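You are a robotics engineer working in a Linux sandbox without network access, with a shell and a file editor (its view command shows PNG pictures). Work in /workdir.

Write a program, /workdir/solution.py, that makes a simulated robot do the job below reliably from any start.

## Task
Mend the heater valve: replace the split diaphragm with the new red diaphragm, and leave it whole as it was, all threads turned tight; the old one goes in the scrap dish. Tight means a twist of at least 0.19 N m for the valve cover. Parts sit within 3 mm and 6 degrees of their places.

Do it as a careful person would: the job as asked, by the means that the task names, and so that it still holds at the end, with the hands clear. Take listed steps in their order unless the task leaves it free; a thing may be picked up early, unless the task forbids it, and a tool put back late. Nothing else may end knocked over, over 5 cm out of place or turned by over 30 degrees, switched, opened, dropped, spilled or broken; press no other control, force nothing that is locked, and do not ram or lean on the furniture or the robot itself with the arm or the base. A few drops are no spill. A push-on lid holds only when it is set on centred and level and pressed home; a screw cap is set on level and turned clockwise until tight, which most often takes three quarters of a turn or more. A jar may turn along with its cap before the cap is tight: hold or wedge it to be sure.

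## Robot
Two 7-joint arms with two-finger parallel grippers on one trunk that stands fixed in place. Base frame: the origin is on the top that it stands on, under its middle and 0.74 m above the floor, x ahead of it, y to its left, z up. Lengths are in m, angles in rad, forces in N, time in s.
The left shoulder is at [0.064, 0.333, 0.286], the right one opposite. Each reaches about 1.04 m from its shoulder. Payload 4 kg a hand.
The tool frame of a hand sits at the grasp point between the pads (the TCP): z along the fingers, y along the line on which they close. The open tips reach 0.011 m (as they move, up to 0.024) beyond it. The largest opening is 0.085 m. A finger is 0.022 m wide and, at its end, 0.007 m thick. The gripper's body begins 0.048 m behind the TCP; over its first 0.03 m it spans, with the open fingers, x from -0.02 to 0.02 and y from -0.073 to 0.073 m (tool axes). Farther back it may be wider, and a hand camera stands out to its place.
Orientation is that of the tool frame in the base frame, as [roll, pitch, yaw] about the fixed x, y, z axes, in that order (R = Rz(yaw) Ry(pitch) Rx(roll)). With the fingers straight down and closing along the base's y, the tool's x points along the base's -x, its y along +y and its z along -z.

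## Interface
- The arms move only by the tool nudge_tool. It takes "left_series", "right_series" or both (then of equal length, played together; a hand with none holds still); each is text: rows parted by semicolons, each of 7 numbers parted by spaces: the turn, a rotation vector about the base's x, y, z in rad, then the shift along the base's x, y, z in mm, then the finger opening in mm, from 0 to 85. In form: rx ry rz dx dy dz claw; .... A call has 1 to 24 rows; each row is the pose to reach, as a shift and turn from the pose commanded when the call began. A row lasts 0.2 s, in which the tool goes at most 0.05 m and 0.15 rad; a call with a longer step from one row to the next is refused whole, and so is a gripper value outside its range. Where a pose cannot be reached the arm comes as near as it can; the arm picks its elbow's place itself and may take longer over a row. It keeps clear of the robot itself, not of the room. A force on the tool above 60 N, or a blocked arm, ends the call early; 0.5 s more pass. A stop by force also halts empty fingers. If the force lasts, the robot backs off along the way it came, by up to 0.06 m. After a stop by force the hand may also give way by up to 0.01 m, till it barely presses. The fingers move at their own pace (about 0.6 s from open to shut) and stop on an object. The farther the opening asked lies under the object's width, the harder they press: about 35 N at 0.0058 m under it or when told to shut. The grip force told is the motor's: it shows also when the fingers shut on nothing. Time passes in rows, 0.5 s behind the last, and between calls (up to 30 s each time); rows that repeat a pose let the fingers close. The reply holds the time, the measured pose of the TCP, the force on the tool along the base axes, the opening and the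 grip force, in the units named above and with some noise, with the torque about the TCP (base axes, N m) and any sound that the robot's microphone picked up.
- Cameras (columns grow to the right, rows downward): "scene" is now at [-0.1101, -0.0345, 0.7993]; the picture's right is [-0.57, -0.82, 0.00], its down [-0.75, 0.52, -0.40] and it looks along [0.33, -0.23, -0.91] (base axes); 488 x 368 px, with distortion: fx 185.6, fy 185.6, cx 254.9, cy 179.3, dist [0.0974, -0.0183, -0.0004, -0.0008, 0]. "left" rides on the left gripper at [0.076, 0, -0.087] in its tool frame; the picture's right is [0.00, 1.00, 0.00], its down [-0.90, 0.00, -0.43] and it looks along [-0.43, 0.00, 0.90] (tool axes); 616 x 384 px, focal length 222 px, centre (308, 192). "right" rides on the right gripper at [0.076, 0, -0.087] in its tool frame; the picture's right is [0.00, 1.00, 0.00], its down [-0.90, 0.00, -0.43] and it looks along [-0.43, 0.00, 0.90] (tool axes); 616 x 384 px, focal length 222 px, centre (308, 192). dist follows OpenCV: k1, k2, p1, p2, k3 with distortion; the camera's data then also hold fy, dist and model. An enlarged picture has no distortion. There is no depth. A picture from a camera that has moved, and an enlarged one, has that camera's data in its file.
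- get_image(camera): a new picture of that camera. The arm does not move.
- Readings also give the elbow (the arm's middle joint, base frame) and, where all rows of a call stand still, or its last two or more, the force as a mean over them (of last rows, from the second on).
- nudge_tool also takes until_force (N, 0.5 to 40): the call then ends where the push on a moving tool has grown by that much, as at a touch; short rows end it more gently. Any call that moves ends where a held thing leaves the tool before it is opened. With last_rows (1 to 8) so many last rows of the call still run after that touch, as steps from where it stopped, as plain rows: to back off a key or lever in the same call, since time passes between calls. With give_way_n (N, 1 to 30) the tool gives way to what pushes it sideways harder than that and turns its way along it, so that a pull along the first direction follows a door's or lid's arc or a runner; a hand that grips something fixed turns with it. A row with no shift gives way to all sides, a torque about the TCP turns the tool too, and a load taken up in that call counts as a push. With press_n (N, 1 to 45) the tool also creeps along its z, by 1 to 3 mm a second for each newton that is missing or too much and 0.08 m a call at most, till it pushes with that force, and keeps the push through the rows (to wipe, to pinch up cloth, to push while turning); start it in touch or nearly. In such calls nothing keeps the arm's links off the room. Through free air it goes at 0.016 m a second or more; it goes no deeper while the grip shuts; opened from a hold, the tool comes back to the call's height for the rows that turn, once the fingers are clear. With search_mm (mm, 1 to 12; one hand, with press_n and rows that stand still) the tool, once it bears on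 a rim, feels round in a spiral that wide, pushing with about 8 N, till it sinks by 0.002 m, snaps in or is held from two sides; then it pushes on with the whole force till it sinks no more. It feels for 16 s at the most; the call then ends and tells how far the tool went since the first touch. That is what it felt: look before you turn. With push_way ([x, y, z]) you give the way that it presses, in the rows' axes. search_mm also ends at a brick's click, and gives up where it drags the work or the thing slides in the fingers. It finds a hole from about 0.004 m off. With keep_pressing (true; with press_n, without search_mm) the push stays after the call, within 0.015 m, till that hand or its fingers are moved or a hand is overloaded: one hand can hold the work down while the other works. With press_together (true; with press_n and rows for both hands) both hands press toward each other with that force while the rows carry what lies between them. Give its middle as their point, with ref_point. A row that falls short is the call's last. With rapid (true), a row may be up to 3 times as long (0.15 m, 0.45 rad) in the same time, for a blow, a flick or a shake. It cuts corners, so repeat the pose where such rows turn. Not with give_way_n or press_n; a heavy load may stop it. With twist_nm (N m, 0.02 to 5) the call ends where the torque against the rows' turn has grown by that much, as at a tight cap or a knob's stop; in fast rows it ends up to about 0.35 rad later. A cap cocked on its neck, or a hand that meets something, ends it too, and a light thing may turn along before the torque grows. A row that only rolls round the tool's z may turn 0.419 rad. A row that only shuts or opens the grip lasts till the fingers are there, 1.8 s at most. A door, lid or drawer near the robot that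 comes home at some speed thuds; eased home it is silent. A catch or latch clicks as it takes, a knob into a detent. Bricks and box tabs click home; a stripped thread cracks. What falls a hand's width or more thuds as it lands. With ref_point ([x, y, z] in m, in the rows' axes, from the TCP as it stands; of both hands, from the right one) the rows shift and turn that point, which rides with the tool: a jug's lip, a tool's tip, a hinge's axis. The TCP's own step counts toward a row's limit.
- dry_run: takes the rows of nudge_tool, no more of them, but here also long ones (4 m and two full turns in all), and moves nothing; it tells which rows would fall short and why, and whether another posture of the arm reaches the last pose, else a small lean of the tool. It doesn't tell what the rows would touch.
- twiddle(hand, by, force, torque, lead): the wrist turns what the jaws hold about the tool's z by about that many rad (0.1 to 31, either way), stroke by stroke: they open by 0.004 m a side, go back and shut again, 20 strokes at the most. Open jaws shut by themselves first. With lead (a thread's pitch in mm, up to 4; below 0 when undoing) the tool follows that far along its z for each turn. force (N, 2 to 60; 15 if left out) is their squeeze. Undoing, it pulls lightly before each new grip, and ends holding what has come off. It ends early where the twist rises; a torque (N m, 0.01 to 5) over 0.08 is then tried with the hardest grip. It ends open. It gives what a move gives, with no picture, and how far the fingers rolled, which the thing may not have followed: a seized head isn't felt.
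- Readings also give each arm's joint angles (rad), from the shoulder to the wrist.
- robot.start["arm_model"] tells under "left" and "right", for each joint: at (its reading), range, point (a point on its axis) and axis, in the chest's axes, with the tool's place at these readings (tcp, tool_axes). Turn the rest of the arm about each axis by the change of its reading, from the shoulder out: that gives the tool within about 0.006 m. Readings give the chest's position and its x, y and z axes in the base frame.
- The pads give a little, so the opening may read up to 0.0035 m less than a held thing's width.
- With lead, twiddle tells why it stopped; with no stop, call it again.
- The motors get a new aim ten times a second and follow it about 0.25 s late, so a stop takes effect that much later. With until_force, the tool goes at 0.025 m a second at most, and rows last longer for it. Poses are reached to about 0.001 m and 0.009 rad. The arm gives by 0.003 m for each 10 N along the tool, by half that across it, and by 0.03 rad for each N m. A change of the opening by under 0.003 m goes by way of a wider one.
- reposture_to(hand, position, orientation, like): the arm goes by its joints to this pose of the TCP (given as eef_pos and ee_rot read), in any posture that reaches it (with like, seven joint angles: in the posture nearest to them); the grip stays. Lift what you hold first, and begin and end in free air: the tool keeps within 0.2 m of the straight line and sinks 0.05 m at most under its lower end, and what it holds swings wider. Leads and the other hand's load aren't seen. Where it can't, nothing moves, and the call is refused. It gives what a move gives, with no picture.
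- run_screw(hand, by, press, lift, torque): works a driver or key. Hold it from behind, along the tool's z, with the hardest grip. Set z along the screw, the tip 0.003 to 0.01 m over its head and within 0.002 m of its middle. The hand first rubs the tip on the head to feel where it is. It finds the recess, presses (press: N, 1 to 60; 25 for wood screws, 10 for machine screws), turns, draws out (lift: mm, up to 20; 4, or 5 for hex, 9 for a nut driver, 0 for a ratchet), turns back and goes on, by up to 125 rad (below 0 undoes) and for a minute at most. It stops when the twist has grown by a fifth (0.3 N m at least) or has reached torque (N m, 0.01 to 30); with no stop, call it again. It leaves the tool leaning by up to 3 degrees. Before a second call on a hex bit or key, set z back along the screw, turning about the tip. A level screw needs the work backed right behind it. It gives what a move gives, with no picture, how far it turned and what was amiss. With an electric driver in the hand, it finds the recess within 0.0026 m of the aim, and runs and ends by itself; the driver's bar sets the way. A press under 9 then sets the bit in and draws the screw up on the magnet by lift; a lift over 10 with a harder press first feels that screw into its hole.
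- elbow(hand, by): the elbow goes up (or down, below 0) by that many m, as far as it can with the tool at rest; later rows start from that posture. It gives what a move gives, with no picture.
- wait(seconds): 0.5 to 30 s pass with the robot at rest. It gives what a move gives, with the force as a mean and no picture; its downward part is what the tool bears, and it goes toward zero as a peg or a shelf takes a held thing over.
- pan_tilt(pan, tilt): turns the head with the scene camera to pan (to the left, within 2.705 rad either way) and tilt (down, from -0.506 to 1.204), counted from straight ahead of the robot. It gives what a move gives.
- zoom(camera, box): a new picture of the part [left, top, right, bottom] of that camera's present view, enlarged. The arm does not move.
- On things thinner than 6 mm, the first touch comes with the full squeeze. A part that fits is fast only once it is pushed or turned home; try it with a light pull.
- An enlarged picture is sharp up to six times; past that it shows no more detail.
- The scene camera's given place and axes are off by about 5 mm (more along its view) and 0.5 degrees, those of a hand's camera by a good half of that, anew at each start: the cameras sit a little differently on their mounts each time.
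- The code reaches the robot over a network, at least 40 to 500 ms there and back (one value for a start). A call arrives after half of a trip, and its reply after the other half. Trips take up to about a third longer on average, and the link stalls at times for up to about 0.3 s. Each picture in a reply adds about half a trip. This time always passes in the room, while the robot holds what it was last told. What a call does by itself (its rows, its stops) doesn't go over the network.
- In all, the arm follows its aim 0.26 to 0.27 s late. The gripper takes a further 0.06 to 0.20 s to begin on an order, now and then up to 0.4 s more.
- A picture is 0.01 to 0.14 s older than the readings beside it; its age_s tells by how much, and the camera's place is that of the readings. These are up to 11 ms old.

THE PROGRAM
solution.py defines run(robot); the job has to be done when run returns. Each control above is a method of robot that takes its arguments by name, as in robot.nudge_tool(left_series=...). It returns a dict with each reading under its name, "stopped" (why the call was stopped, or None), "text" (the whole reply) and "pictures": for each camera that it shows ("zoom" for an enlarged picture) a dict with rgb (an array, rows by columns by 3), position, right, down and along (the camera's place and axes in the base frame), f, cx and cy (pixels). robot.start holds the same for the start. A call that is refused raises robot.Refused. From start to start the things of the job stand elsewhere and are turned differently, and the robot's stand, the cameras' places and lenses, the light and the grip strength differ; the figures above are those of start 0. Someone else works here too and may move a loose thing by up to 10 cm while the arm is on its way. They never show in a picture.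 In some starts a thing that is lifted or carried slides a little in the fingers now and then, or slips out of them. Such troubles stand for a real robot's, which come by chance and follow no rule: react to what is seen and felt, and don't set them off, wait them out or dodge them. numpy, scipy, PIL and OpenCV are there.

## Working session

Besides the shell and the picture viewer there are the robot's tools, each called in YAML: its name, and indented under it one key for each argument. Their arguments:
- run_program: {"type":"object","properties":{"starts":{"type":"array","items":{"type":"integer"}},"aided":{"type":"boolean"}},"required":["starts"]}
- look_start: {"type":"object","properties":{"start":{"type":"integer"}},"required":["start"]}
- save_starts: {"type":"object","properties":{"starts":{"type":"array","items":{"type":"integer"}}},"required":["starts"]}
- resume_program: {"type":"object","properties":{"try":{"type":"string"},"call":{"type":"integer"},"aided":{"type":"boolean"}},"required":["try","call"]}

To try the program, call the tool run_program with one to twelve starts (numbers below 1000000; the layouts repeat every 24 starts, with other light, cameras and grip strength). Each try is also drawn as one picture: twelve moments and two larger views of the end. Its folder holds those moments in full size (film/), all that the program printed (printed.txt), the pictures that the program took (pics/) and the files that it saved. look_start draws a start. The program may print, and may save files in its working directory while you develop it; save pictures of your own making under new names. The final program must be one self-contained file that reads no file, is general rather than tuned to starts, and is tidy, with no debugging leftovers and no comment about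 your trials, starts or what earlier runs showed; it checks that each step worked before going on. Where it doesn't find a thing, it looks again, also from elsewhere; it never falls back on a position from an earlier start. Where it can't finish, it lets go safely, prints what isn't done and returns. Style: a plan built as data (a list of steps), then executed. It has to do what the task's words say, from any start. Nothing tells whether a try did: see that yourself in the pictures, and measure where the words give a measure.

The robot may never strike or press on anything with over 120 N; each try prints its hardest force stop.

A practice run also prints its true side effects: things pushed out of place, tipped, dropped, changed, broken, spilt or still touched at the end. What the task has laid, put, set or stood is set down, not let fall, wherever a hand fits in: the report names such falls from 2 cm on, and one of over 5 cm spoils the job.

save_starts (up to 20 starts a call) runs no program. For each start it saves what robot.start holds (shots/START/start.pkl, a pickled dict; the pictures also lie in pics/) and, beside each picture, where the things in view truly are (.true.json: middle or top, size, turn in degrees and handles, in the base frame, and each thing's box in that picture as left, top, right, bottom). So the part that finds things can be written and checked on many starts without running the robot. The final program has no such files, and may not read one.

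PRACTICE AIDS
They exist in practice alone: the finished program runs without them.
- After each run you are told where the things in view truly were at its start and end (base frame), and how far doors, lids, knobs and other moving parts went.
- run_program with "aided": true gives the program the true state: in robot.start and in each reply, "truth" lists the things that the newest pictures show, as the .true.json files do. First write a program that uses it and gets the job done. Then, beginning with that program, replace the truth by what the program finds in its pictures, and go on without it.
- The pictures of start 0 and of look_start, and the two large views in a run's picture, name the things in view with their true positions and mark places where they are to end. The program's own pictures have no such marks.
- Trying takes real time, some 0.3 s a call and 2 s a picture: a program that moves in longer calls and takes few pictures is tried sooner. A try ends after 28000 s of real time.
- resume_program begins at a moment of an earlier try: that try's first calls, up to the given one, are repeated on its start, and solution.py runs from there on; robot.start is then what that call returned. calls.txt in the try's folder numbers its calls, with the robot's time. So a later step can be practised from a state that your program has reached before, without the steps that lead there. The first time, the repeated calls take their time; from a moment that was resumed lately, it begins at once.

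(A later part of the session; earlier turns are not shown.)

View /tmp/e1.png

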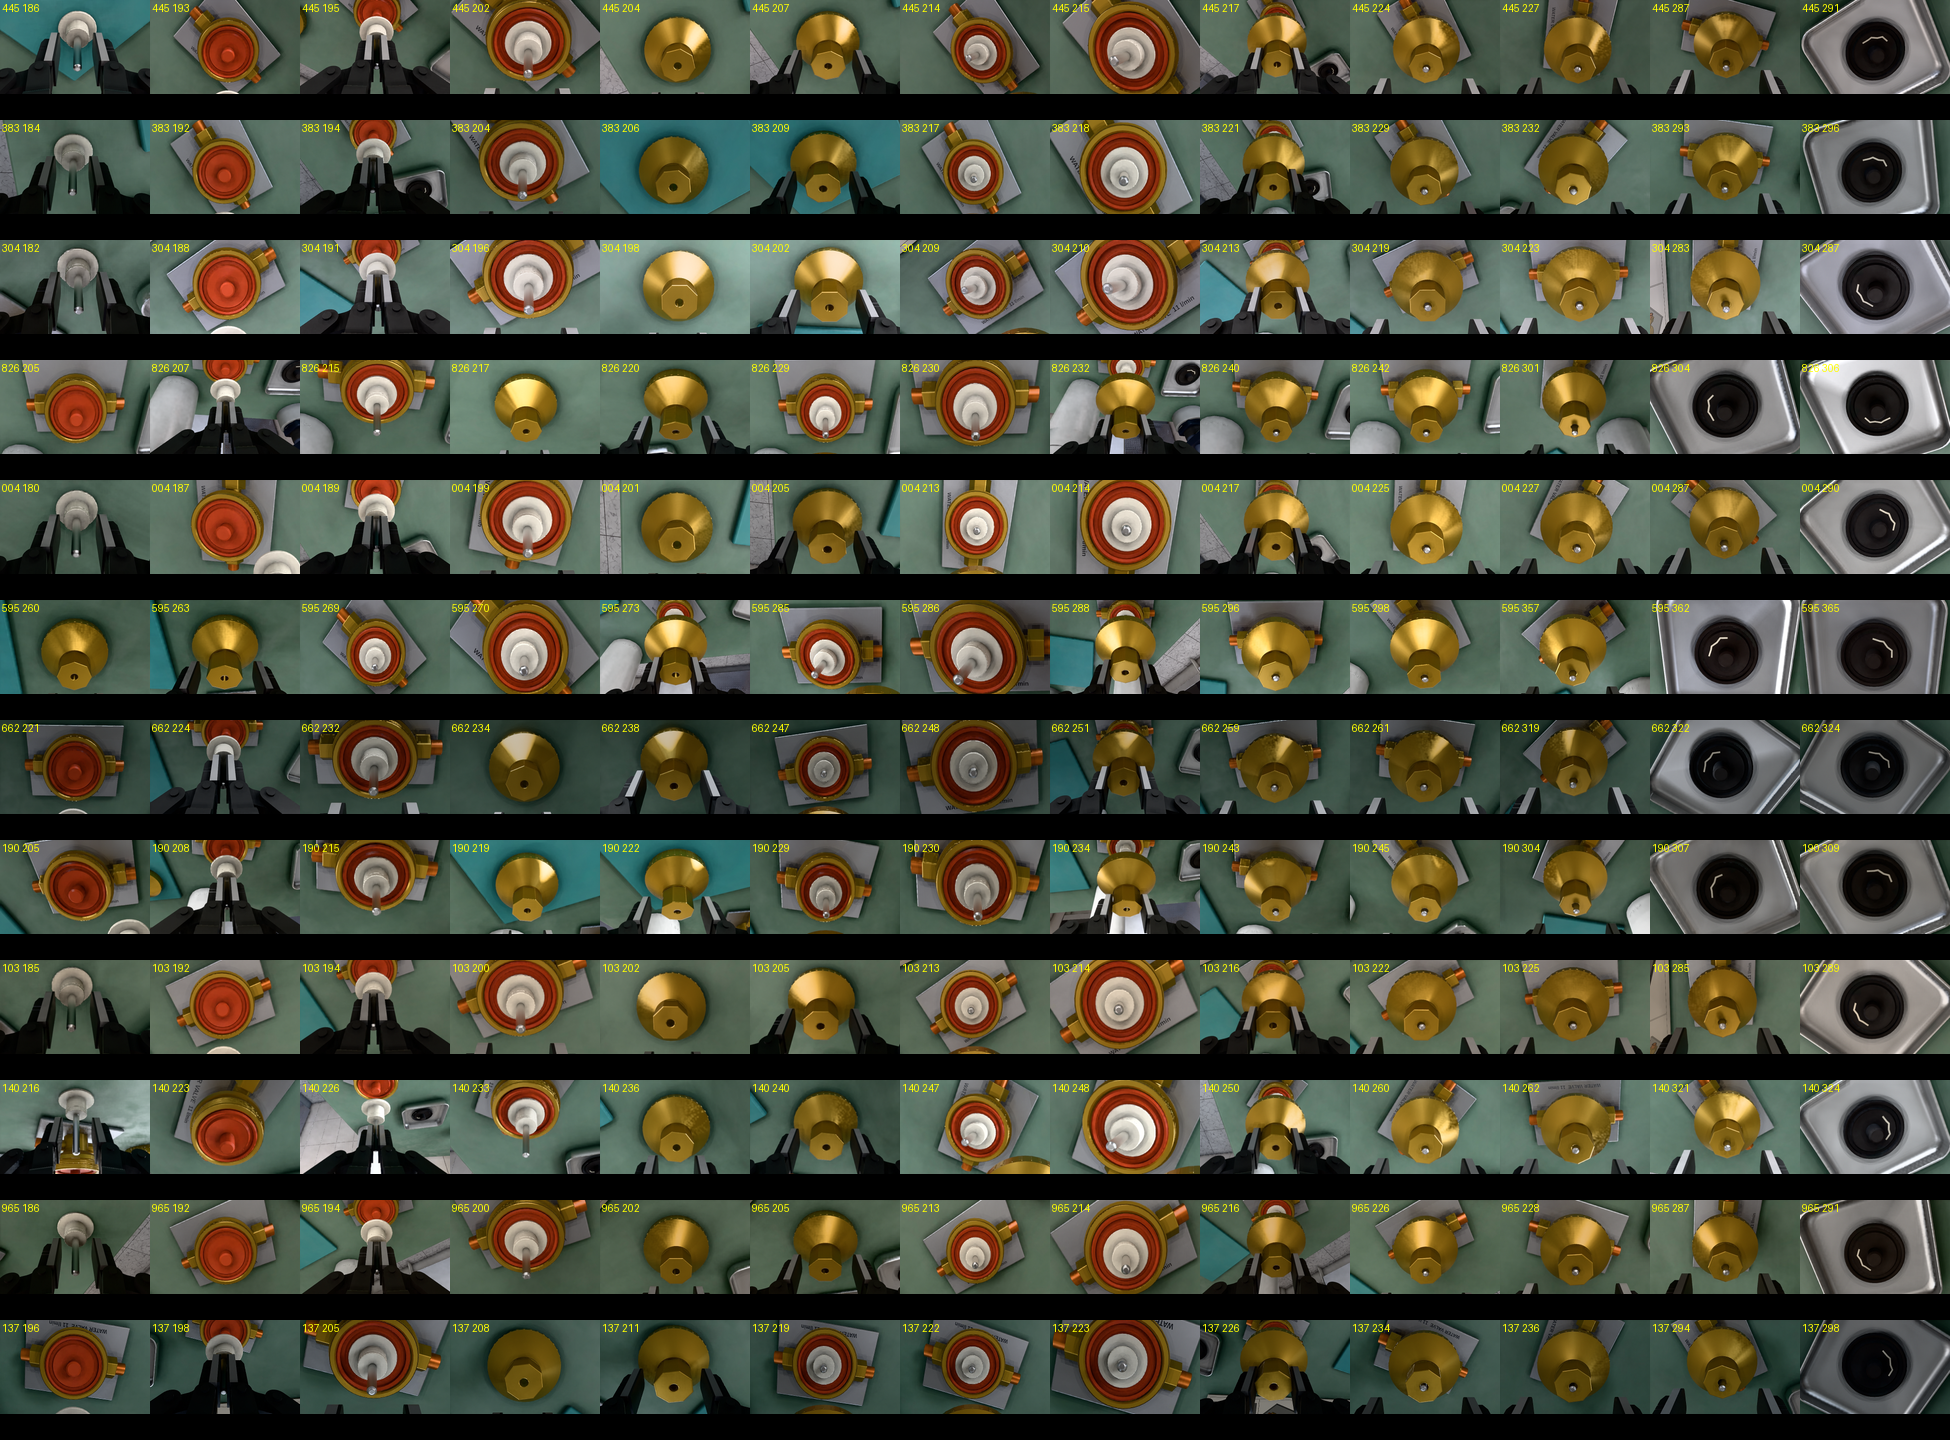

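View /tmp/m1.png

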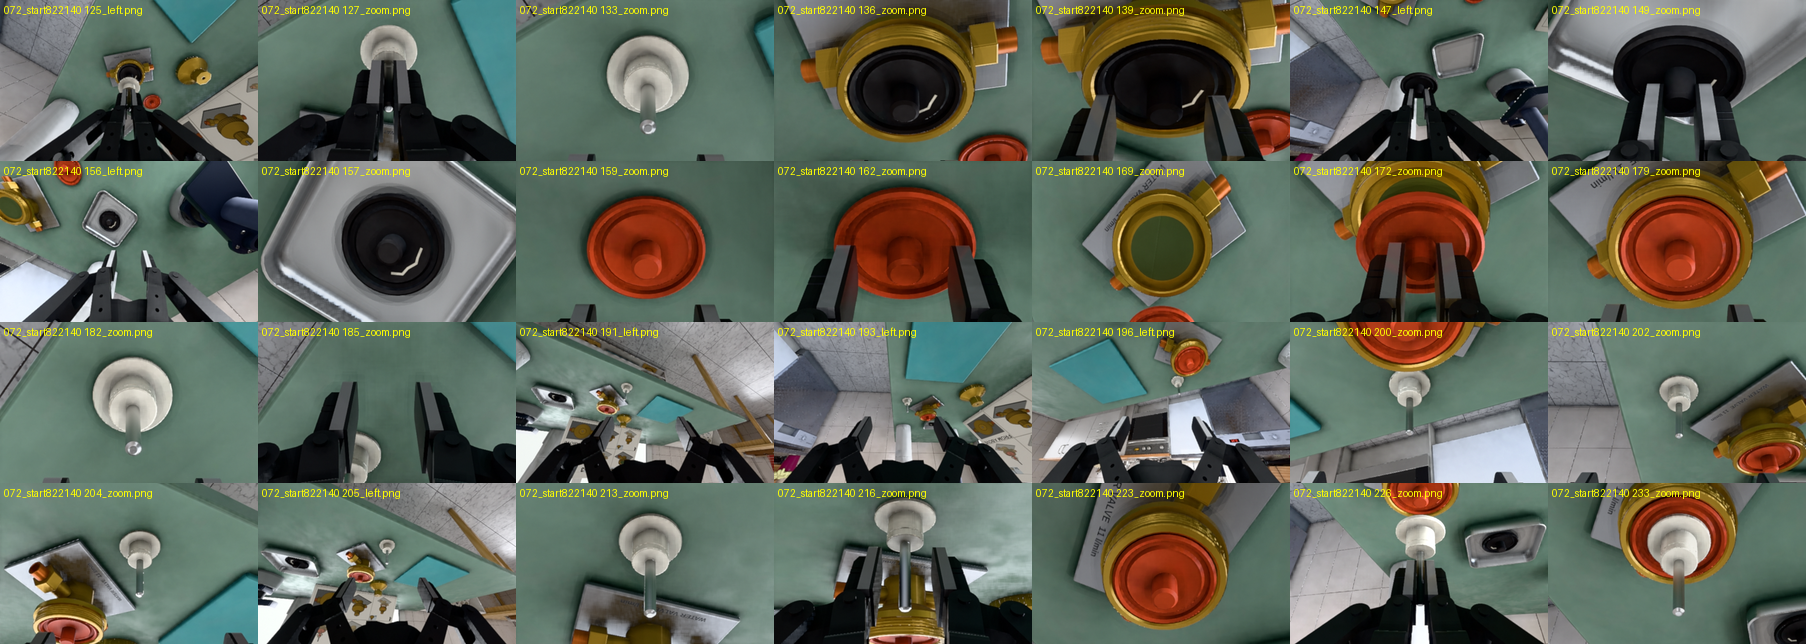

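View /tmp/m2.png

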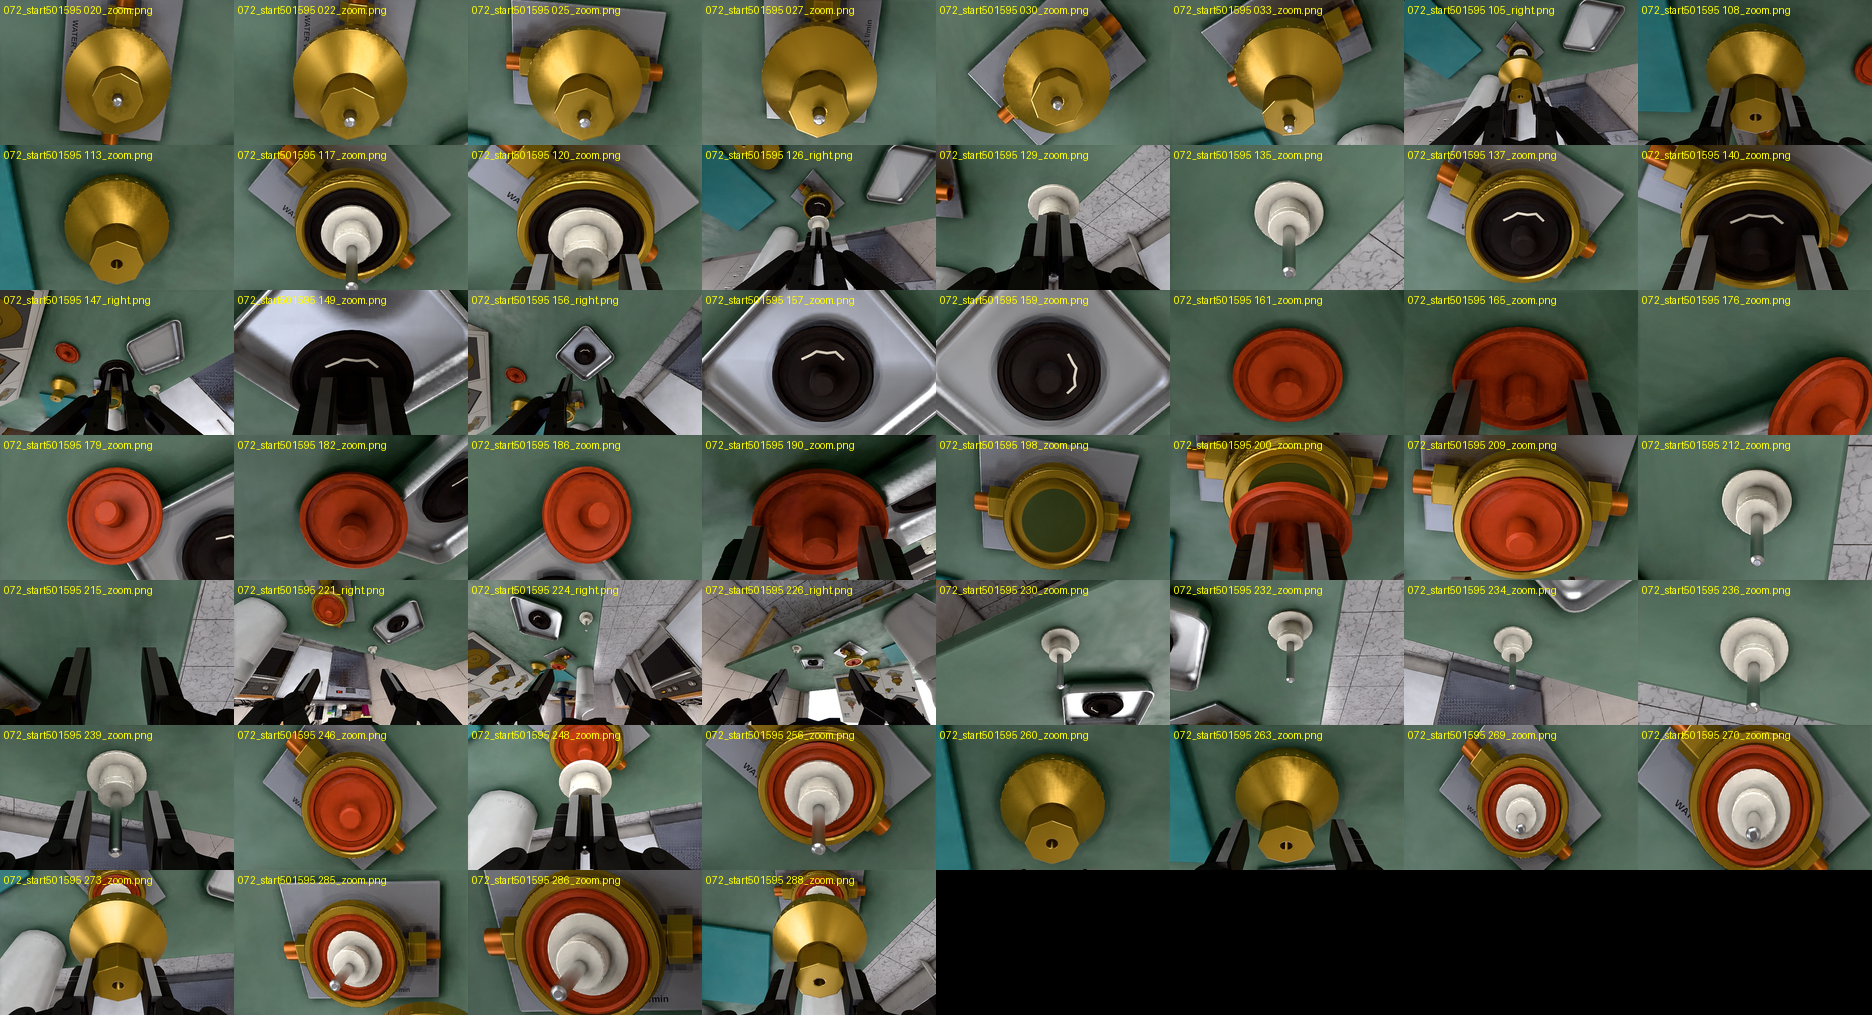

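```bash
cd /workdir && cmp solution.py dev/solution_v72.py && cmp solution.py runs/072_start500004/solution.py && echo same; ls -d runs/07[2-9]* | sed 's/_.*//' | sort | uniq -c; python -c "
import random
print([random.randrange(40,41000)*24+k for k in range(12)])"
```

```text
same
     12 runs/072
[606744, 261841, 24554, 215907, 914620, 170861, 744030, 915031, 597416, 418833, 353722, 375203]
```

```bash
cd /workdir; cmp solution.py dev/solution_v72.py && echo same; wc -l solution.py; ls runs | tail -15
```

```text
same
1890 solution.py
069_start971528
070_start32
071_start43
072_start159445
072_start201383
072_start261304
072_start395826
072_start500004
072_start501595
072_start507662
072_start540190
072_start701103
072_start822140
072_start844965
072_start966137
```

run_program:
  starts: [606744,261841,24554,215907,914620,170861,744030,915031,597416,418833,353722,375203]
  aided: false

```text
start 606744: the program ran to its end; ended at 572 s after 267 calls; force stops 0; side effects: none; picture: runs/073_start606744/film.png
truly, at the start (base frame, m): heater valve middle [0.231, -0.298, 0.028], turned 57.0 degrees; red diaphragm middle [0.108, -0.552, 0.017], turned 81.0 degrees; push pin middle [0.231, -0.298, 0.081], turned 57.0 degrees; valve cover middle [0.231, -0.298, 0.072], turned 57.0 degrees; scrap top [0.125, -0.09, 0.004], turned 90.0 degrees
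truly, at the end (base frame, m): heater valve middle [0.23, -0.299, 0.028], turned 59.0 degrees; red diaphragm middle [0.23, -0.3, 0.059], turned 170.0 degrees; push pin middle [0.231, -0.3, 0.081], turned 60.0 degrees; valve cover middle [0.23, -0.299, 0.072], turned 82.0 degrees; split diaphragm middle [0.126, -0.09, 0.013], turned 60.0 degrees; scrap top [0.125, -0.09, 0.004], turned 90.0 degrees; scrap dish middle [0.125, -0.09, 0.01], turned 90.0 degrees; heater valve leaflet middle [-0.117, -0.359, 0.133], turned 91.0 degrees
The valve is mended.

start 261841: the program ran to its end; ended at 506 s after 244 calls; force stops 0; side effects: none; picture: runs/073_start261841/film.png
truly, at the start (base frame, m): heater valve middle [0.354, -0.272, 0.028], turned -43.0 degrees; red diaphragm middle [0.159, -0.088, 0.017], turned -103.0 degrees; push pin middle [0.354, -0.272, 0.081], turned -43.0 degrees; valve cover middle [0.354, -0.272, 0.072], turned -43.0 degrees; scrap top [0.412, -0.454, 0.004], turned -37.0 degrees; heater valve leaflet middle [0.487, -0.122, 0.133], turned -47.0 degrees; scrap dish middle [0.412, -0.454, 0.01], turned -37.0 degrees
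truly, at the end (base frame, m): heater valve middle [0.359, -0.269, 0.028], turned -35.0 degrees; red diaphragm middle [0.358, -0.268, 0.059], turned -155.0 degrees; push pin middle [0.358, -0.268, 0.081], turned -36.0 degrees; valve cover middle [0.359, -0.269, 0.072], turned 17.0 degrees; split diaphragm middle [0.411, -0.455, 0.013], turned -87.0 degrees; scrap top [0.412, -0.454, 0.004], turned -37.0 degrees; scrap dish middle [0.412, -0.454, 0.01], turned -37.0 degrees; heater valve leaflet middle [0.487, -0.122, 0.133], turned -47.0 degrees
The valve is mended.

start 24554: the program ran to its end; ended at 981 s after 504 calls; force stops 0; side effects: none; picture: runs/073_start24554/film.png
truly, at the start (base frame, m): heater valve middle [0.263, -0.206, 0.028], turned -38.0 degrees; red diaphragm middle [0.077, -0.152, 0.017], turned -125.0 degrees; valve cover middle [0.263, -0.206, 0.072], turned -38.0 degrees; scrap top [0.462, -0.15, 0.004], turned -3.0 degrees; heater valve leaflet middle [0.338, 0.103, 0.133], turned -7.0 degrees; scrap dish middle [0.462, -0.15, 0.01], turned -3.0 degrees
truly, at the end (base frame, m): heater valve middle [0.263, -0.208, 0.028], turned -37.0 degrees; red diaphragm middle [0.272, -0.127, 0.01], turned 132.0 degrees; push pin middle [0.31, -0.068, 0.028], turned -23.0 degrees; valve cover middle [0.408, -0.331, 0.027], turned 150.0 degrees; split diaphragm middle [0.462, -0.151, 0.013], turned -38.0 degrees; scrap top [0.463, -0.15, 0.004], turned -3.0 degrees; heater valve leaflet middle [0.338, 0.103, 0.133], turned -7.0 degrees; scrap dish middle [0.463, -0.15, 0.01], turned -3.0 degrees; repair mat middle [0.06, -0.15, 0.004], turned -1.0 degrees
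fit the red diaphragm: the red diaphragm slipped out of the fingers
fit the red diaphragm: the fingers did not get the red diaphragm
fit the red diaphragm: the fingers met something on the way to the fallen red diaphragm
fit the red diaphragm: the fingers did not get the red diaphragm
fit the red diaphragm: the fingers met something on the way to the fallen red diaphragm
fit the red diaphragm: there is no clear way
fit the red diaphragm: the fingers met something on the way to the fallen red diaphragm
fit the red diaphragm: there is no clear way
fit the red diaphragm: the fingers met something on the way to the fallen red diaphragm
fit the red diaphragm: the fingers did not get the red diaphragm
fit the red diaphragm: the fingers met something on the way to the fallen red diaphragm
fit the red diaphragm: the fingers did not get the red diaphragm
fit the red diaphragm: the fingers met something on the way to the fallen red diaphragm
fit the red diaphragm: the fingers did not get the red diaphragm
fit the red diaphragm: the fingers met something on the way to the fallen red diaphragm
fit the red diaphragm: there is no clear way
fit the red diaphragm: the fingers met something on the way to the fallen red diaphragm
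fit the red diaphragm: the fingers did not get the red diaphragm
fit the red diaphragm: the fingers met something on the way to the fallen red diaphragm
fit the red diaphragm: the fingers did not get the red diaphragm
fit the red diaphragm: the fingers met something on the way to the fallen red diaphragm
fit the red diaphragm: the fingers did not get the red diaphragm
fit the red diaphragm: the fingers met something on the way to the fallen red diaphragm
fit the red diaphragm: there is no clear way
Not done: fit the red diaphragm; fit the push pin; set the cover on; screw the cover tight; see that the split diaphragm is still in the dish; take the hand clear

start 215907: the program ran to its end; ended at 528 s after 259 calls; force stops 0; side effects: none; picture: runs/073_start215907/film.png
truly, at the start (base frame, m): heater valve middle [0.459, -0.014, 0.028], turned 96.0 degrees; red diaphragm middle [0.45, -0.198, 0.017], turned -121.0 degrees; push pin middle [0.459, -0.014, 0.081], turned 96.0 degrees; valve cover middle [0.459, -0.014, 0.072], turned 96.0 degrees; scrap top [0.438, 0.169, 0.004], turned 85.0 degrees; scrap dish middle [0.438, 0.169, 0.01], turned 85.0 degrees; repair mat middle [0.405, -0.237, 0.004], turned 87.0 degrees; heater valve leaflet middle [0.179, -0.01, 0.133], turned 92.0 degrees
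truly, at the end (base frame, m): heater valve middle [0.458, -0.017, 0.028], turned 96.0 degrees; red diaphragm middle [0.458, -0.017, 0.059], turned -84.0 degrees; push pin middle [0.458, -0.017, 0.081], turned 102.0 degrees; valve cover middle [0.458, -0.017, 0.072], turned 151.0 degrees; split diaphragm middle [0.435, 0.169, 0.013], turned 103.0 degrees; scrap top [0.438, 0.169, 0.004], turned 85.0 degrees; scrap dish middle [0.438, 0.169, 0.01], turned 85.0 degrees; heater valve leaflet middle [0.179, -0.01, 0.133], turned 92.0 degrees
The valve is mended.

start 914620: the program ran to its end; ended at 630 s after 283 calls; force stops 0; side effects: none; picture: runs/073_start914620/film.png
truly, at the start (base frame, m): heater valve middle [0.183, 0.26, 0.028], turned -172.0 degrees; red diaphragm middle [0.277, 0.514, 0.017], turned -70.0 degrees; valve cover middle [0.183, 0.26, 0.072], turned -172.0 degrees; scrap top [0.066, 0.116, 0.004], turned -135.0 degrees; heater valve leaflet middle [0.323, 0.081, 0.133], turned -133.0 degrees; repair mat middle [0.3, 0.501, 0.004], turned -104.0 degrees
truly, at the end (base frame, m): heater valve middle [0.185, 0.259, 0.028], turned -171.0 degrees; push pin middle [0.186, 0.259, 0.081], turned -158.0 degrees; valve cover middle [0.185, 0.259, 0.072], turned -29.0 degrees; split diaphragm middle [0.065, 0.118, 0.013], turned -170.0 degrees; scrap top [0.066, 0.116, 0.004], turned -135.0 degrees; scrap dish middle [0.066, 0.116, 0.01], turned -135.0 degrees; heater valve leaflet middle [0.323, 0.081, 0.133], turned -133.0 degrees
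unscrew the cover: the valve cover slipped out of the fingers
unscrew the cover: the valve cover does not come away
The valve is mended.

start 170861: the program ran to its end; ended at 616 s after 289 calls; force stops 0; side effects: none; picture: runs/073_start170861/film.png
truly, at the start (base frame, m): heater valve middle [0.298, 0.168, 0.028], turned 154.0 degrees; red diaphragm middle [0.467, 0.214, 0.017], turned -131.0 degrees; push pin middle [0.298, 0.168, 0.081], turned 154.0 degrees; valve cover middle [0.298, 0.168, 0.072], turned 154.0 degrees; scrap top [0.13, 0.159, 0.004], turned 170.0 degrees; heater valve leaflet middle [0.364, -0.104, 0.133], turned 161.0 degrees; repair mat middle [0.548, 0.234, 0.004], turned 177.0 degrees; scrap dish middle [0.13, 0.159, 0.01], turned 170.0 degrees
truly, at the end (base frame, m): heater valve middle [0.296, 0.166, 0.028], turned 155.0 degrees; push pin middle [0.295, 0.167, 0.081], turned 159.0 degrees; valve cover middle [0.296, 0.166, 0.072], turned -143.0 degrees; split diaphragm middle [0.13, 0.16, 0.013], turned 87.0 degrees; scrap top [0.13, 0.159, 0.004], turned 170.0 degrees; scrap dish middle [0.13, 0.159, 0.01], turned 170.0 degrees; heater valve leaflet middle [0.364, -0.104, 0.133], turned 161.0 degrees
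set the cover on: the valve cover slipped out of the fingers
The valve is mended.

start 744030: the program ran to its end; ended at 528 s after 265 calls; force stops 0; side effects: none; picture: runs/073_start744030/film.png
truly, at the start (base frame, m): heater valve middle [0.268, 0.286, 0.028], turned -134.0 degrees; red diaphragm middle [0.192, 0.424, 0.017], turned -80.0 degrees; push pin middle [0.268, 0.286, 0.081], turned -134.0 degrees; valve cover middle [0.268, 0.286, 0.072], turned -134.0 degrees; scrap top [0.203, 0.078, 0.004], turned -84.0 degrees; heater valve leaflet middle [0.455, 0.28, 0.133], turned -90.0 degrees; scrap dish middle [0.203, 0.078, 0.01], turned -84.0 degrees; repair mat middle [0.202, 0.511, 0.004], turned -82.0 degrees
truly, at the end (base frame, m): heater valve middle [0.268, 0.282, 0.028], turned -129.0 degrees; push pin middle [0.268, 0.283, 0.081], turned -137.0 degrees; valve cover middle [0.268, 0.282, 0.072], turned -97.0 degrees; split diaphragm middle [0.202, 0.079, 0.013], turned -174.0 degrees; scrap top [0.203, 0.078, 0.004], turned -84.0 degrees; scrap dish middle [0.203, 0.078, 0.01], turned -84.0 degrees; heater valve leaflet middle [0.455, 0.28, 0.133], turned -90.0 degrees
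The valve is mended.

start 915031: the program ran to its end; ended at 512 s after 263 calls; force stops 0; side effects: none; picture: runs/073_start915031/film.png
truly, at the start (base frame, m): heater valve middle [0.338, -0.289, 0.028], turned -31.0 degrees; red diaphragm middle [0.251, -0.198, 0.015], turned 76.0 degrees; push pin middle [0.338, -0.289, 0.081], turned -31.0 degrees; valve cover middle [0.338, -0.289, 0.072], turned -31.0 degrees; scrap top [0.408, -0.471, 0.004], turned -42.0 degrees; heater valve leaflet middle [0.423, -0.078, 0.133], turned -51.0 degrees; scrap dish middle [0.408, -0.471, 0.01], turned -42.0 degrees
truly, at the end (base frame, m): heater valve middle [0.339, -0.287, 0.028], turned -30.0 degrees; red diaphragm middle [0.338, -0.286, 0.059], turned 55.0 degrees; valve cover middle [0.339, -0.287, 0.072], turned 27.0 degrees; split diaphragm middle [0.406, -0.47, 0.013], turned -67.0 degrees; scrap top [0.408, -0.471, 0.004], turned -42.0 degrees; scrap dish middle [0.408, -0.471, 0.01], turned -42.0 degrees; heater valve leaflet middle [0.423, -0.078, 0.133], turned -51.0 degrees
The valve is mended.

start 597416: the program ran to its end; ended at 548 s after 282 calls; force stops 0; side effects: none; picture: runs/073_start597416/film.png
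truly, at the start (base frame, m): heater valve middle [0.279, 0.282, 0.028], turned -90.0 degrees; red diaphragm middle [0.165, 0.333, 0.009], turned 32.0 degrees; push pin middle [0.279, 0.282, 0.081], turned -90.0 degrees; valve cover middle [0.279, 0.282, 0.072], turned -90.0 degrees; scrap top [0.125, 0.087, 0.004], turned -87.0 degrees; heater valve leaflet middle [0.446, 0.207, 0.133], turned -91.0 degrees; repair mat middle [0.188, 0.507, 0.004], turned -99.0 degrees; scrap dish middle [0.125, 0.087, 0.01], turned -87.0 degrees
truly, at the end (base frame, m): heater valve middle [0.277, 0.28, 0.028], turned -96.0 degrees; valve cover middle [0.277, 0.28, 0.072], turned -65.0 degrees; split diaphragm middle [0.126, 0.085, 0.013], turned 179.0 degrees; scrap top [0.125, 0.087, 0.004], turned -87.0 degrees; scrap dish middle [0.125, 0.087, 0.01], turned -87.0 degrees; heater valve leaflet middle [0.446, 0.207, 0.133], turned -91.0 degrees
screw the cover tight: the cover does not get tight
The valve is mended.

start 418833: the program ran to its end; ended at 568 s after 265 calls; force stops 0; side effects: none; picture: runs/073_start418833/film.png
truly, at the start (base frame, m): heater valve middle [0.326, -0.252, 0.028], turned 5.0 degrees; red diaphragm middle [0.153, -0.219, 0.017], turned -8.0 degrees; push pin middle [0.326, -0.252, 0.081], turned 5.0 degrees; valve cover middle [0.326, -0.252, 0.072], turned 5.0 degrees; scrap top [0.414, -0.449, 0.004], turned -45.0 degrees; heater valve leaflet middle [0.479, -0.132, 0.133], turned -46.0 degrees; scrap dish middle [0.414, -0.449, 0.01], turned -45.0 degrees
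truly, at the end (base frame, m): heater valve middle [0.326, -0.253, 0.028], turned 4.0 degrees; red diaphragm middle [0.326, -0.252, 0.059], turned -35.0 degrees; push pin middle [0.326, -0.252, 0.081], turned 5.0 degrees; valve cover middle [0.326, -0.253, 0.072], turned 54.0 degrees; split diaphragm middle [0.415, -0.45, 0.013], turned -26.0 degrees; scrap top [0.414, -0.449, 0.004], turned -45.0 degrees; scrap dish middle [0.414, -0.449, 0.01], turned -45.0 degrees; heater valve leaflet middle [0.479, -0.132, 0.133], turned -46.0 degrees
The valve is mended.

start 353722: the program ran to its end; ended at 564 s after 248 calls; force stops 0; side effects: none; picture: runs/073_start353722/film.png
truly, at the start (base frame, m): heater valve middle [0.286, 0.266, 0.028], turned -173.0 degrees; red diaphragm middle [0.247, 0.064, 0.009], turned -65.0 degrees; push pin middle [0.286, 0.266, 0.081], turned -173.0 degrees; valve cover middle [0.286, 0.266, 0.072], turned -173.0 degrees; scrap top [0.131, 0.139, 0.004], turned 171.0 degrees; heater valve leaflet middle [0.323, -0.098, 0.133], turned 177.0 degrees; repair mat middle [0.575, 0.171, 0.004], turned 151.0 degrees; scrap dish middle [0.131, 0.139, 0.01], turned 171.0 degrees
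truly, at the end (base frame, m): heater valve middle [0.287, 0.266, 0.028], turned -173.0 degrees; valve cover middle [0.287, 0.266, 0.072], turned -121.0 degrees; split diaphragm middle [0.129, 0.138, 0.013], turned 112.0 degrees; scrap top [0.131, 0.139, 0.004], turned 171.0 degrees; scrap dish middle [0.131, 0.139, 0.01], turned 171.0 degrees; heater valve leaflet middle [0.323, -0.098, 0.133], turned 177.0 degrees
The valve is mended.

start 375203: the program ran to its end; ended at 524 s after 266 calls; force stops 0; side effects: none; picture: runs/073_start375203/film.png
truly, at the start (base frame, m): heater valve middle [0.229, 0.304, 0.028], turned -88.0 degrees; red diaphragm middle [0.235, 0.481, 0.017], turned 39.0 degrees; push pin middle [0.229, 0.304, 0.081], turned -88.0 degrees; valve cover middle [0.229, 0.304, 0.072], turned -88.0 degrees; scrap top [0.13, 0.079, 0.004], turned -96.0 degrees; heater valve leaflet middle [0.431, 0.277, 0.133], turned -84.0 degrees; scrap dish middle [0.13, 0.079, 0.01], turned -96.0 degrees; repair mat middle [0.175, 0.49, 0.004], turned -90.0 degrees
truly, at the end (base frame, m): heater valve middle [0.23, 0.303, 0.028], turned -89.0 degrees; valve cover middle [0.23, 0.303, 0.072], turned -76.0 degrees; split diaphragm middle [0.131, 0.078, 0.013], turned -126.0 degrees; scrap top [0.13, 0.079, 0.004], turned -96.0 degrees; scrap dish middle [0.13, 0.079, 0.01], turned -96.0 degrees; heater valve leaflet middle [0.431, 0.277, 0.133], turned -84.0 degrees
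The valve is mended.
```

View /workdir/runs/073_start24554/film.png

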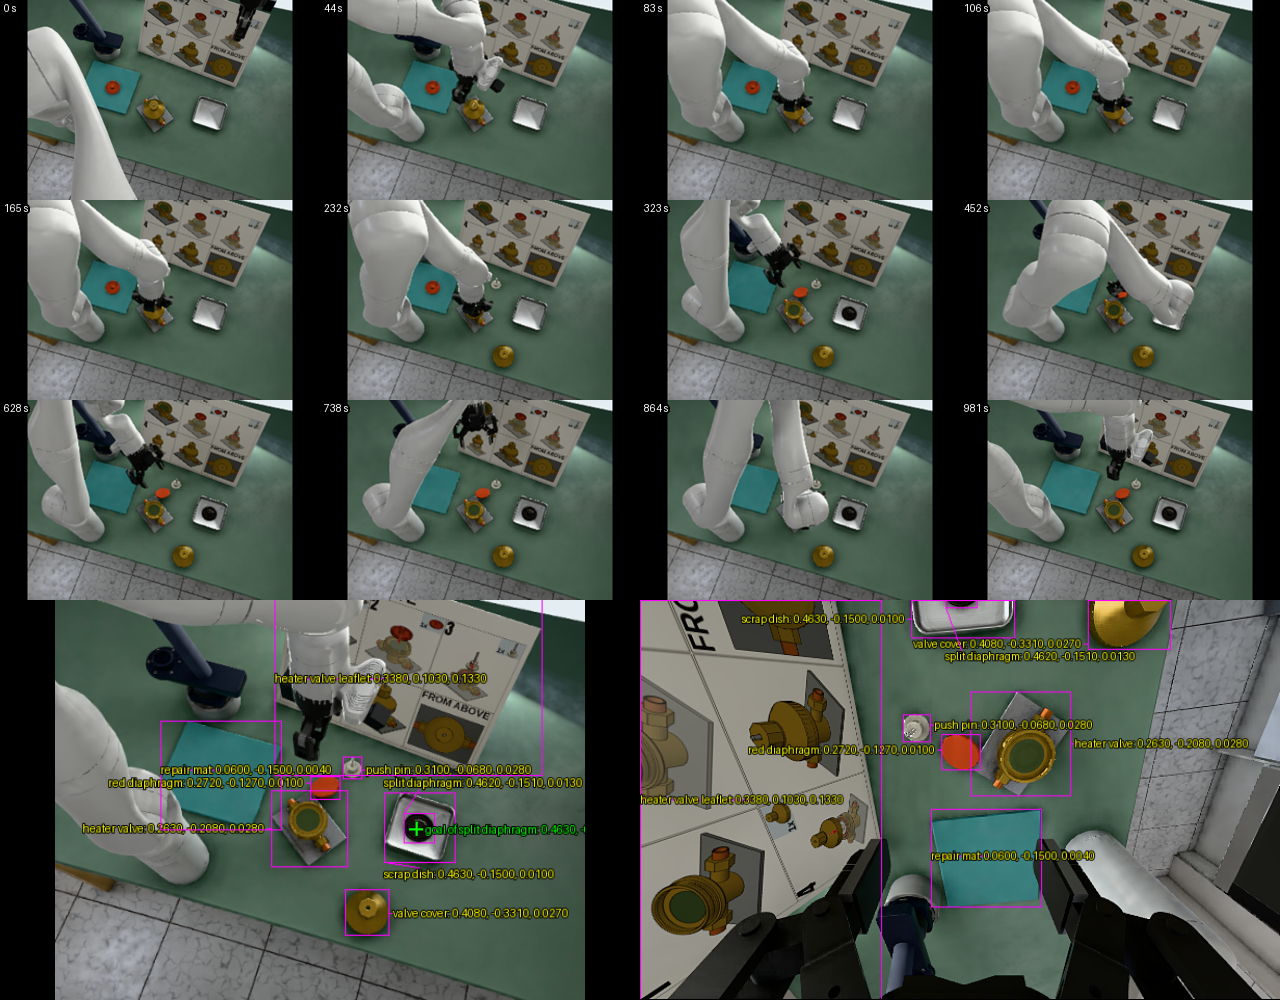

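```bash
cd /workdir; ls runs/073_start24554; ls runs/073_start24554/pics | wc -l; cat build.sh; ls dev | head -100; ls src 2>/dev/null; wc -l src/*
```

```text
calls.txt
film
film.png
pics
printed.txt
solution.py
284
#!/bin/bash
# build.sh [dev]
cd /workdir; cat src/[0-9]*.py > solution.py; [ "$1" = dev ] && cat dev/hooks.py >> solution.py
python -c "import ast;ast.parse(open('solution.py').read())"; wc -l solution.py
cases.py
cols.py
cramp.py
data.py
drop.py
drop2.py
drop3.py
drop4.py
e1.py
e2.py
e3.py
e4.py
e5.py
e6.py
e7.py
e8.py
e9.py
ed.py
edge_proto.py
ends.py
evalcases.py
exp1.py
exp440.py
exp_loose.py
exp_top.py
face.py
fake.py
foot0.py
foot1.py
foot2.py
foot3.py
footplan.py
hooks.py
inject.py
lg.sh
lib0.py
maps.py
mkcases.py
moved.py
ov.py
qr.py
replay.py
res440.py
resume.py
solution_v38.py
solution_v47.py
solution_v49.py
solution_v61.py
solution_v72.py
src_v41
src_v44
src_v47
src_v49
src_v61
src_v72
sum.sh
t_b.py
t_c2.py
t_cal.py
t_circ.py
t_d.py
t_false.py
t_find.py
t_fl.py
t_geo.py
t_h.py
t_pin.py
t_s.py
t_s2.py
t_tour.py
t_w.py
t_w2.py
t_w3.py
t_w4.py
t_x.py
tr.sh
vis.py
yaws.py
00_head.py
10_parts.py
20_vision.py
40_arm.py
50_job.py
   88 src/00_head.py
   91 src/10_parts.py
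  401 src/20_vision.py
  362 src/40_arm.py
  948 src/50_job.py
 1890 total
```

```bash
cd /workdir; cat src/00_head.py src/10_parts.py
```

```text
"""Mend the heater valve: open it, swap the diaphragm, and close it tight again.

One hand does the work and sees with its own camera.  Lengths are in m, angles in rad.
A pose is a pair (point, axes): a place, and a 3 x 3 matrix with the axes as its columns.
"""
from collections import namedtuple
from contextlib import suppress
from itertools import product

import cv2
import numpy as np
from scipy import ndimage
from scipy.optimize import least_squares
from scipy.spatial.transform import Rotation, Slerp

UP = np.array([0.0, 0.0, 1.0])
TURN = 2 * np.pi


class Trouble(Exception):
    """A step did not work out; it may be tried again."""


# ---------------------------------------------------------------- geometry

def length(v):
    return np.linalg.norm(v, axis=-1)


def unit(v):
    return v / np.maximum(length(v), 1e-12)[..., None]


def dot(a, b):
    return (a * b).sum(-1)


def wrap(angle, period=TURN):
    return (angle + period / 2) % period - period / 2


def heading(yaw):
    """Level unit vectors that point along yaw."""
    return np.stack([np.cos(yaw), np.sin(yaw), 0 * np.asarray(yaw)], -1)


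def turn_by(vector):
    return Rotation.from_rotvec(vector).as_matrix()


def turn_of(axes):
    return Rotation.from_matrix(axes).as_rotvec()


def tipped_to(axis):
    """The least turn that takes the vertical to this axis."""
    normal = np.cross(UP, axis) + [1e-9, 0.0, 0.0]
    return turn_by(unit(normal) * np.arctan2(length(normal), axis[..., 2])[..., None])


def tilt_of(axis):
    return float(np.arccos(np.clip(axis[2], -1, 1)))


def compose(a, b):
    return a[0] + (a[1] @ b[0][..., None])[..., 0], a[1] @ b[1]


def invert(pose):
    return -pose[1].T @ pose[0], pose[1].T


def raised(pose, by):
    return pose[0] + by * UP, pose[1]


def hand_axes(yaw, lean):
    """Tool axes with a level closing line, the camera on the side of yaw, and the wrist
    leaning toward that side by lean."""
    yaw, lean = np.broadcast_arrays(yaw, lean)
    side, c, s = heading(yaw), np.cos(lean)[..., None], np.sin(lean)[..., None]
    x, z = c * side - s * UP, -s * side - c * UP
    return np.stack([x, np.cross(z, x), z], -1)


def yaw_and_lean(axes):
    yaw = np.arctan2(axes[..., 0, 1], -axes[..., 1, 1])
    return yaw, np.arctan2(-dot(axes[..., 2], heading(yaw)), -axes[..., 2, 2])

# ---------------------------------------------------------------- the things

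# A round part, measured from the middle of its foot.
#   edges: circles at which a shade ends, as (shade, radius, height on the side that faces the
#          camera, height on the far side, +1 if the shade lies inside and -1 if outside)
#   posts: upright cylinders (radius, bottom, top) that make it up; the last one is gripped
#   seat:  height of its foot in the valve;  bite: height down to which the pads may reach
#   guide: the last length of its way into the valve, on which it can no longer go astray
Part = namedtuple("Part", "name edges posts seat bite guide", defaults=(None, None, 0.0008))
UNSEEN = np.nan

COVER = Part("valve cover", (("yellow", 0.0378, 0.0012, 0.0141, 1), ("light", 0.0035, 0.0545, 0.0545, -1)),
             ((0.0375, 0.0, 0.014), (0.026, 0.014, 0.031), (0.0155, 0.031, 0.054)), 0.045, 0.036)
PIN = Part("push pin", (("white", 0.01845, 0.0017, 0.003, 1),),
           ((0.0185, 0.0, 0.003), (0.0105, 0.003, 0.019), (0.003, 0.019, 0.056)), 0.053, 0.023, 0.007)
NEW = Part("red diaphragm", (("red", 0.028, 0.0024, 0.005, 1),),
           ((0.028, 0.0, 0.005), (0.007, 0.005, 0.018)), 0.050, 0.0075)
OLD = NEW._replace(name="split diaphragm", edges=(("black", *NEW.edges[0][1:]),))

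# The shut valve is known by its cover, the open one by its rim and what lies within.
SHUT = Part("valve", (("yellow", 0.0378, UNSEEN, 0.0594, 1),), ((0.0375, 0.0, 0.076), (0.0155, 0.076, 0.099)))
WHOLE = SHUT._replace(edges=(("yellow", 0.0378, 0.046, 0.0594, 1), ("yellow", 0.003, UNSEEN, 0.1076, -1)))
RIM = ("brass", 0.0332, UNSEEN, 0.056, 1)
EMPTY = Part("valve", (RIM, ("brass", 0.02165, 0.051, 0.051, -1)), ((0.035, 0.0, 0.05), (0.007, 0.05, 0.068)))
WORN = EMPTY._replace(edges=(RIM, ("brass", 0.02845, 0.0546, 0.0549, -1)))
MENDED = EMPTY._replace(edges=(RIM, ("brass", 0.029, 0.0562, 0.0545, -1)))
DISH = Part("scrap dish", None, ((0.072, 0.0, 0.02),))

# The things that have the shade of a part.
LOOKALIKES = {PIN.name: ("valve", DISH.name), COVER.name: ("valve",), DISH.name: ("valve",)}

SURFACES = {"table": 0.0, "mat": 0.008}
PLATE_RADIUS, PLATE_HEIGHT, RIM_HEIGHT = 0.075, 0.035, 0.056
THREAD_LENGTH, THREAD_PITCH = 0.005, 0.002
DISH_SIDE, DISH_FLOOR = 0.11, 0.004

# The leaflet stands on a foot and leans back.  Its drawings (across, up the slope, radius)
# have the colours of the real parts.
LEAFLET_WIDTH, LEAFLET_DEPTH, LEAFLET_SLOPE, LEAFLET_LEAN = 0.42, 0.193, 0.305, np.pi / 6
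LEAFLET_DRAWINGS = np.array([[0.134, 0.064, 0.03], [0.0, 0.082, 0.022], [-0.135, 0.082, 0.012],
                             [0.0, 0.229, 0.008], [-0.128, 0.195, 0.008]])
LEAFLET_BLANKS = np.array([[u, s] for u in (-0.195, -0.066, 0.06, 0.195) for s in (0.012, 0.14, 0.19, 0.235)])
FACE = turn_by([-LEAFLET_LEAN, 0, 0])


def leaflet_distance(leaflet, points):
    """Distance of points from the leaflet, whose pose is the middle of its front edge."""
    u, v, z = np.moveaxis((points - leaflet[0]) @ leaflet[1], -1, 0)
    front = z * np.sin(LEAFLET_LEAN) - v * np.cos(LEAFLET_LEAN)
    top = LEAFLET_SLOPE * np.cos(LEAFLET_LEAN)
    section = np.maximum(np.maximum(front, -v), np.maximum(v - LEAFLET_DEPTH, z - top))
    side = np.abs(u) - LEAFLET_WIDTH / 2
    return np.hypot(np.maximum(section, 0), np.maximum(side, 0)) + np.minimum(np.maximum(section, side), 0)


def height_of(part):
    return part.posts[-1][2]


def boxes_of(posts):
    return np.array([[[-radius, -radius, bottom], [radius, radius, top]] for radius, bottom, top in posts])


def tip_reach(opening):
    """How far the fingertips stand out beyond the TCP."""
    return 0.0235 - 0.0125 * (opening / 0.085) ** 2


def finger_boxes(opening):
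    """Boxes in the tool frame that enclose what the camera sees of its own gripper."""
    half, reach = opening / 2, tip_reach(opening)
    one = np.array([[[-0.012, half - 0.001, -0.05], [0.012, half + 0.0085, reach + 0.0005]],
                    [[-0.012, half, -0.05], [0.012, half + 0.016, reach - 0.007]],
                    [[-0.02, half, -0.08], [0.02, 0.04 + 0.9 * half, reach - 0.046]]])
    return np.vstack([one, np.sort(one * [1, -1, 1], axis=1), [[[-0.04, -0.075, -0.08], [0.018, 0.075, -0.05]]]])


def hidden(eye, points, screens):
    """Which points are screened from the eye; each named screen is a pose with boxes in it."""
    found = np.zeros(points.shape[:-1], bool)
    for (origin, axes), boxes in screens.values():
        start = (eye - origin) @ axes
        slowness = 1 / (np.moveaxis((points - eye) @ axes, -1, 0) + 1e-12)
        for low, high in boxes:
            enter, leave = 0.0, 0.995
            for k in range(3):
                a, b = (low[k] - start[k]) * slowness[k], (high[k] - start[k]) * slowness[k]
                enter, leave = np.maximum(enter, np.minimum(a, b)), np.minimum(leave, np.maximum(a, b))
            found |= enter < leave
    return found
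```

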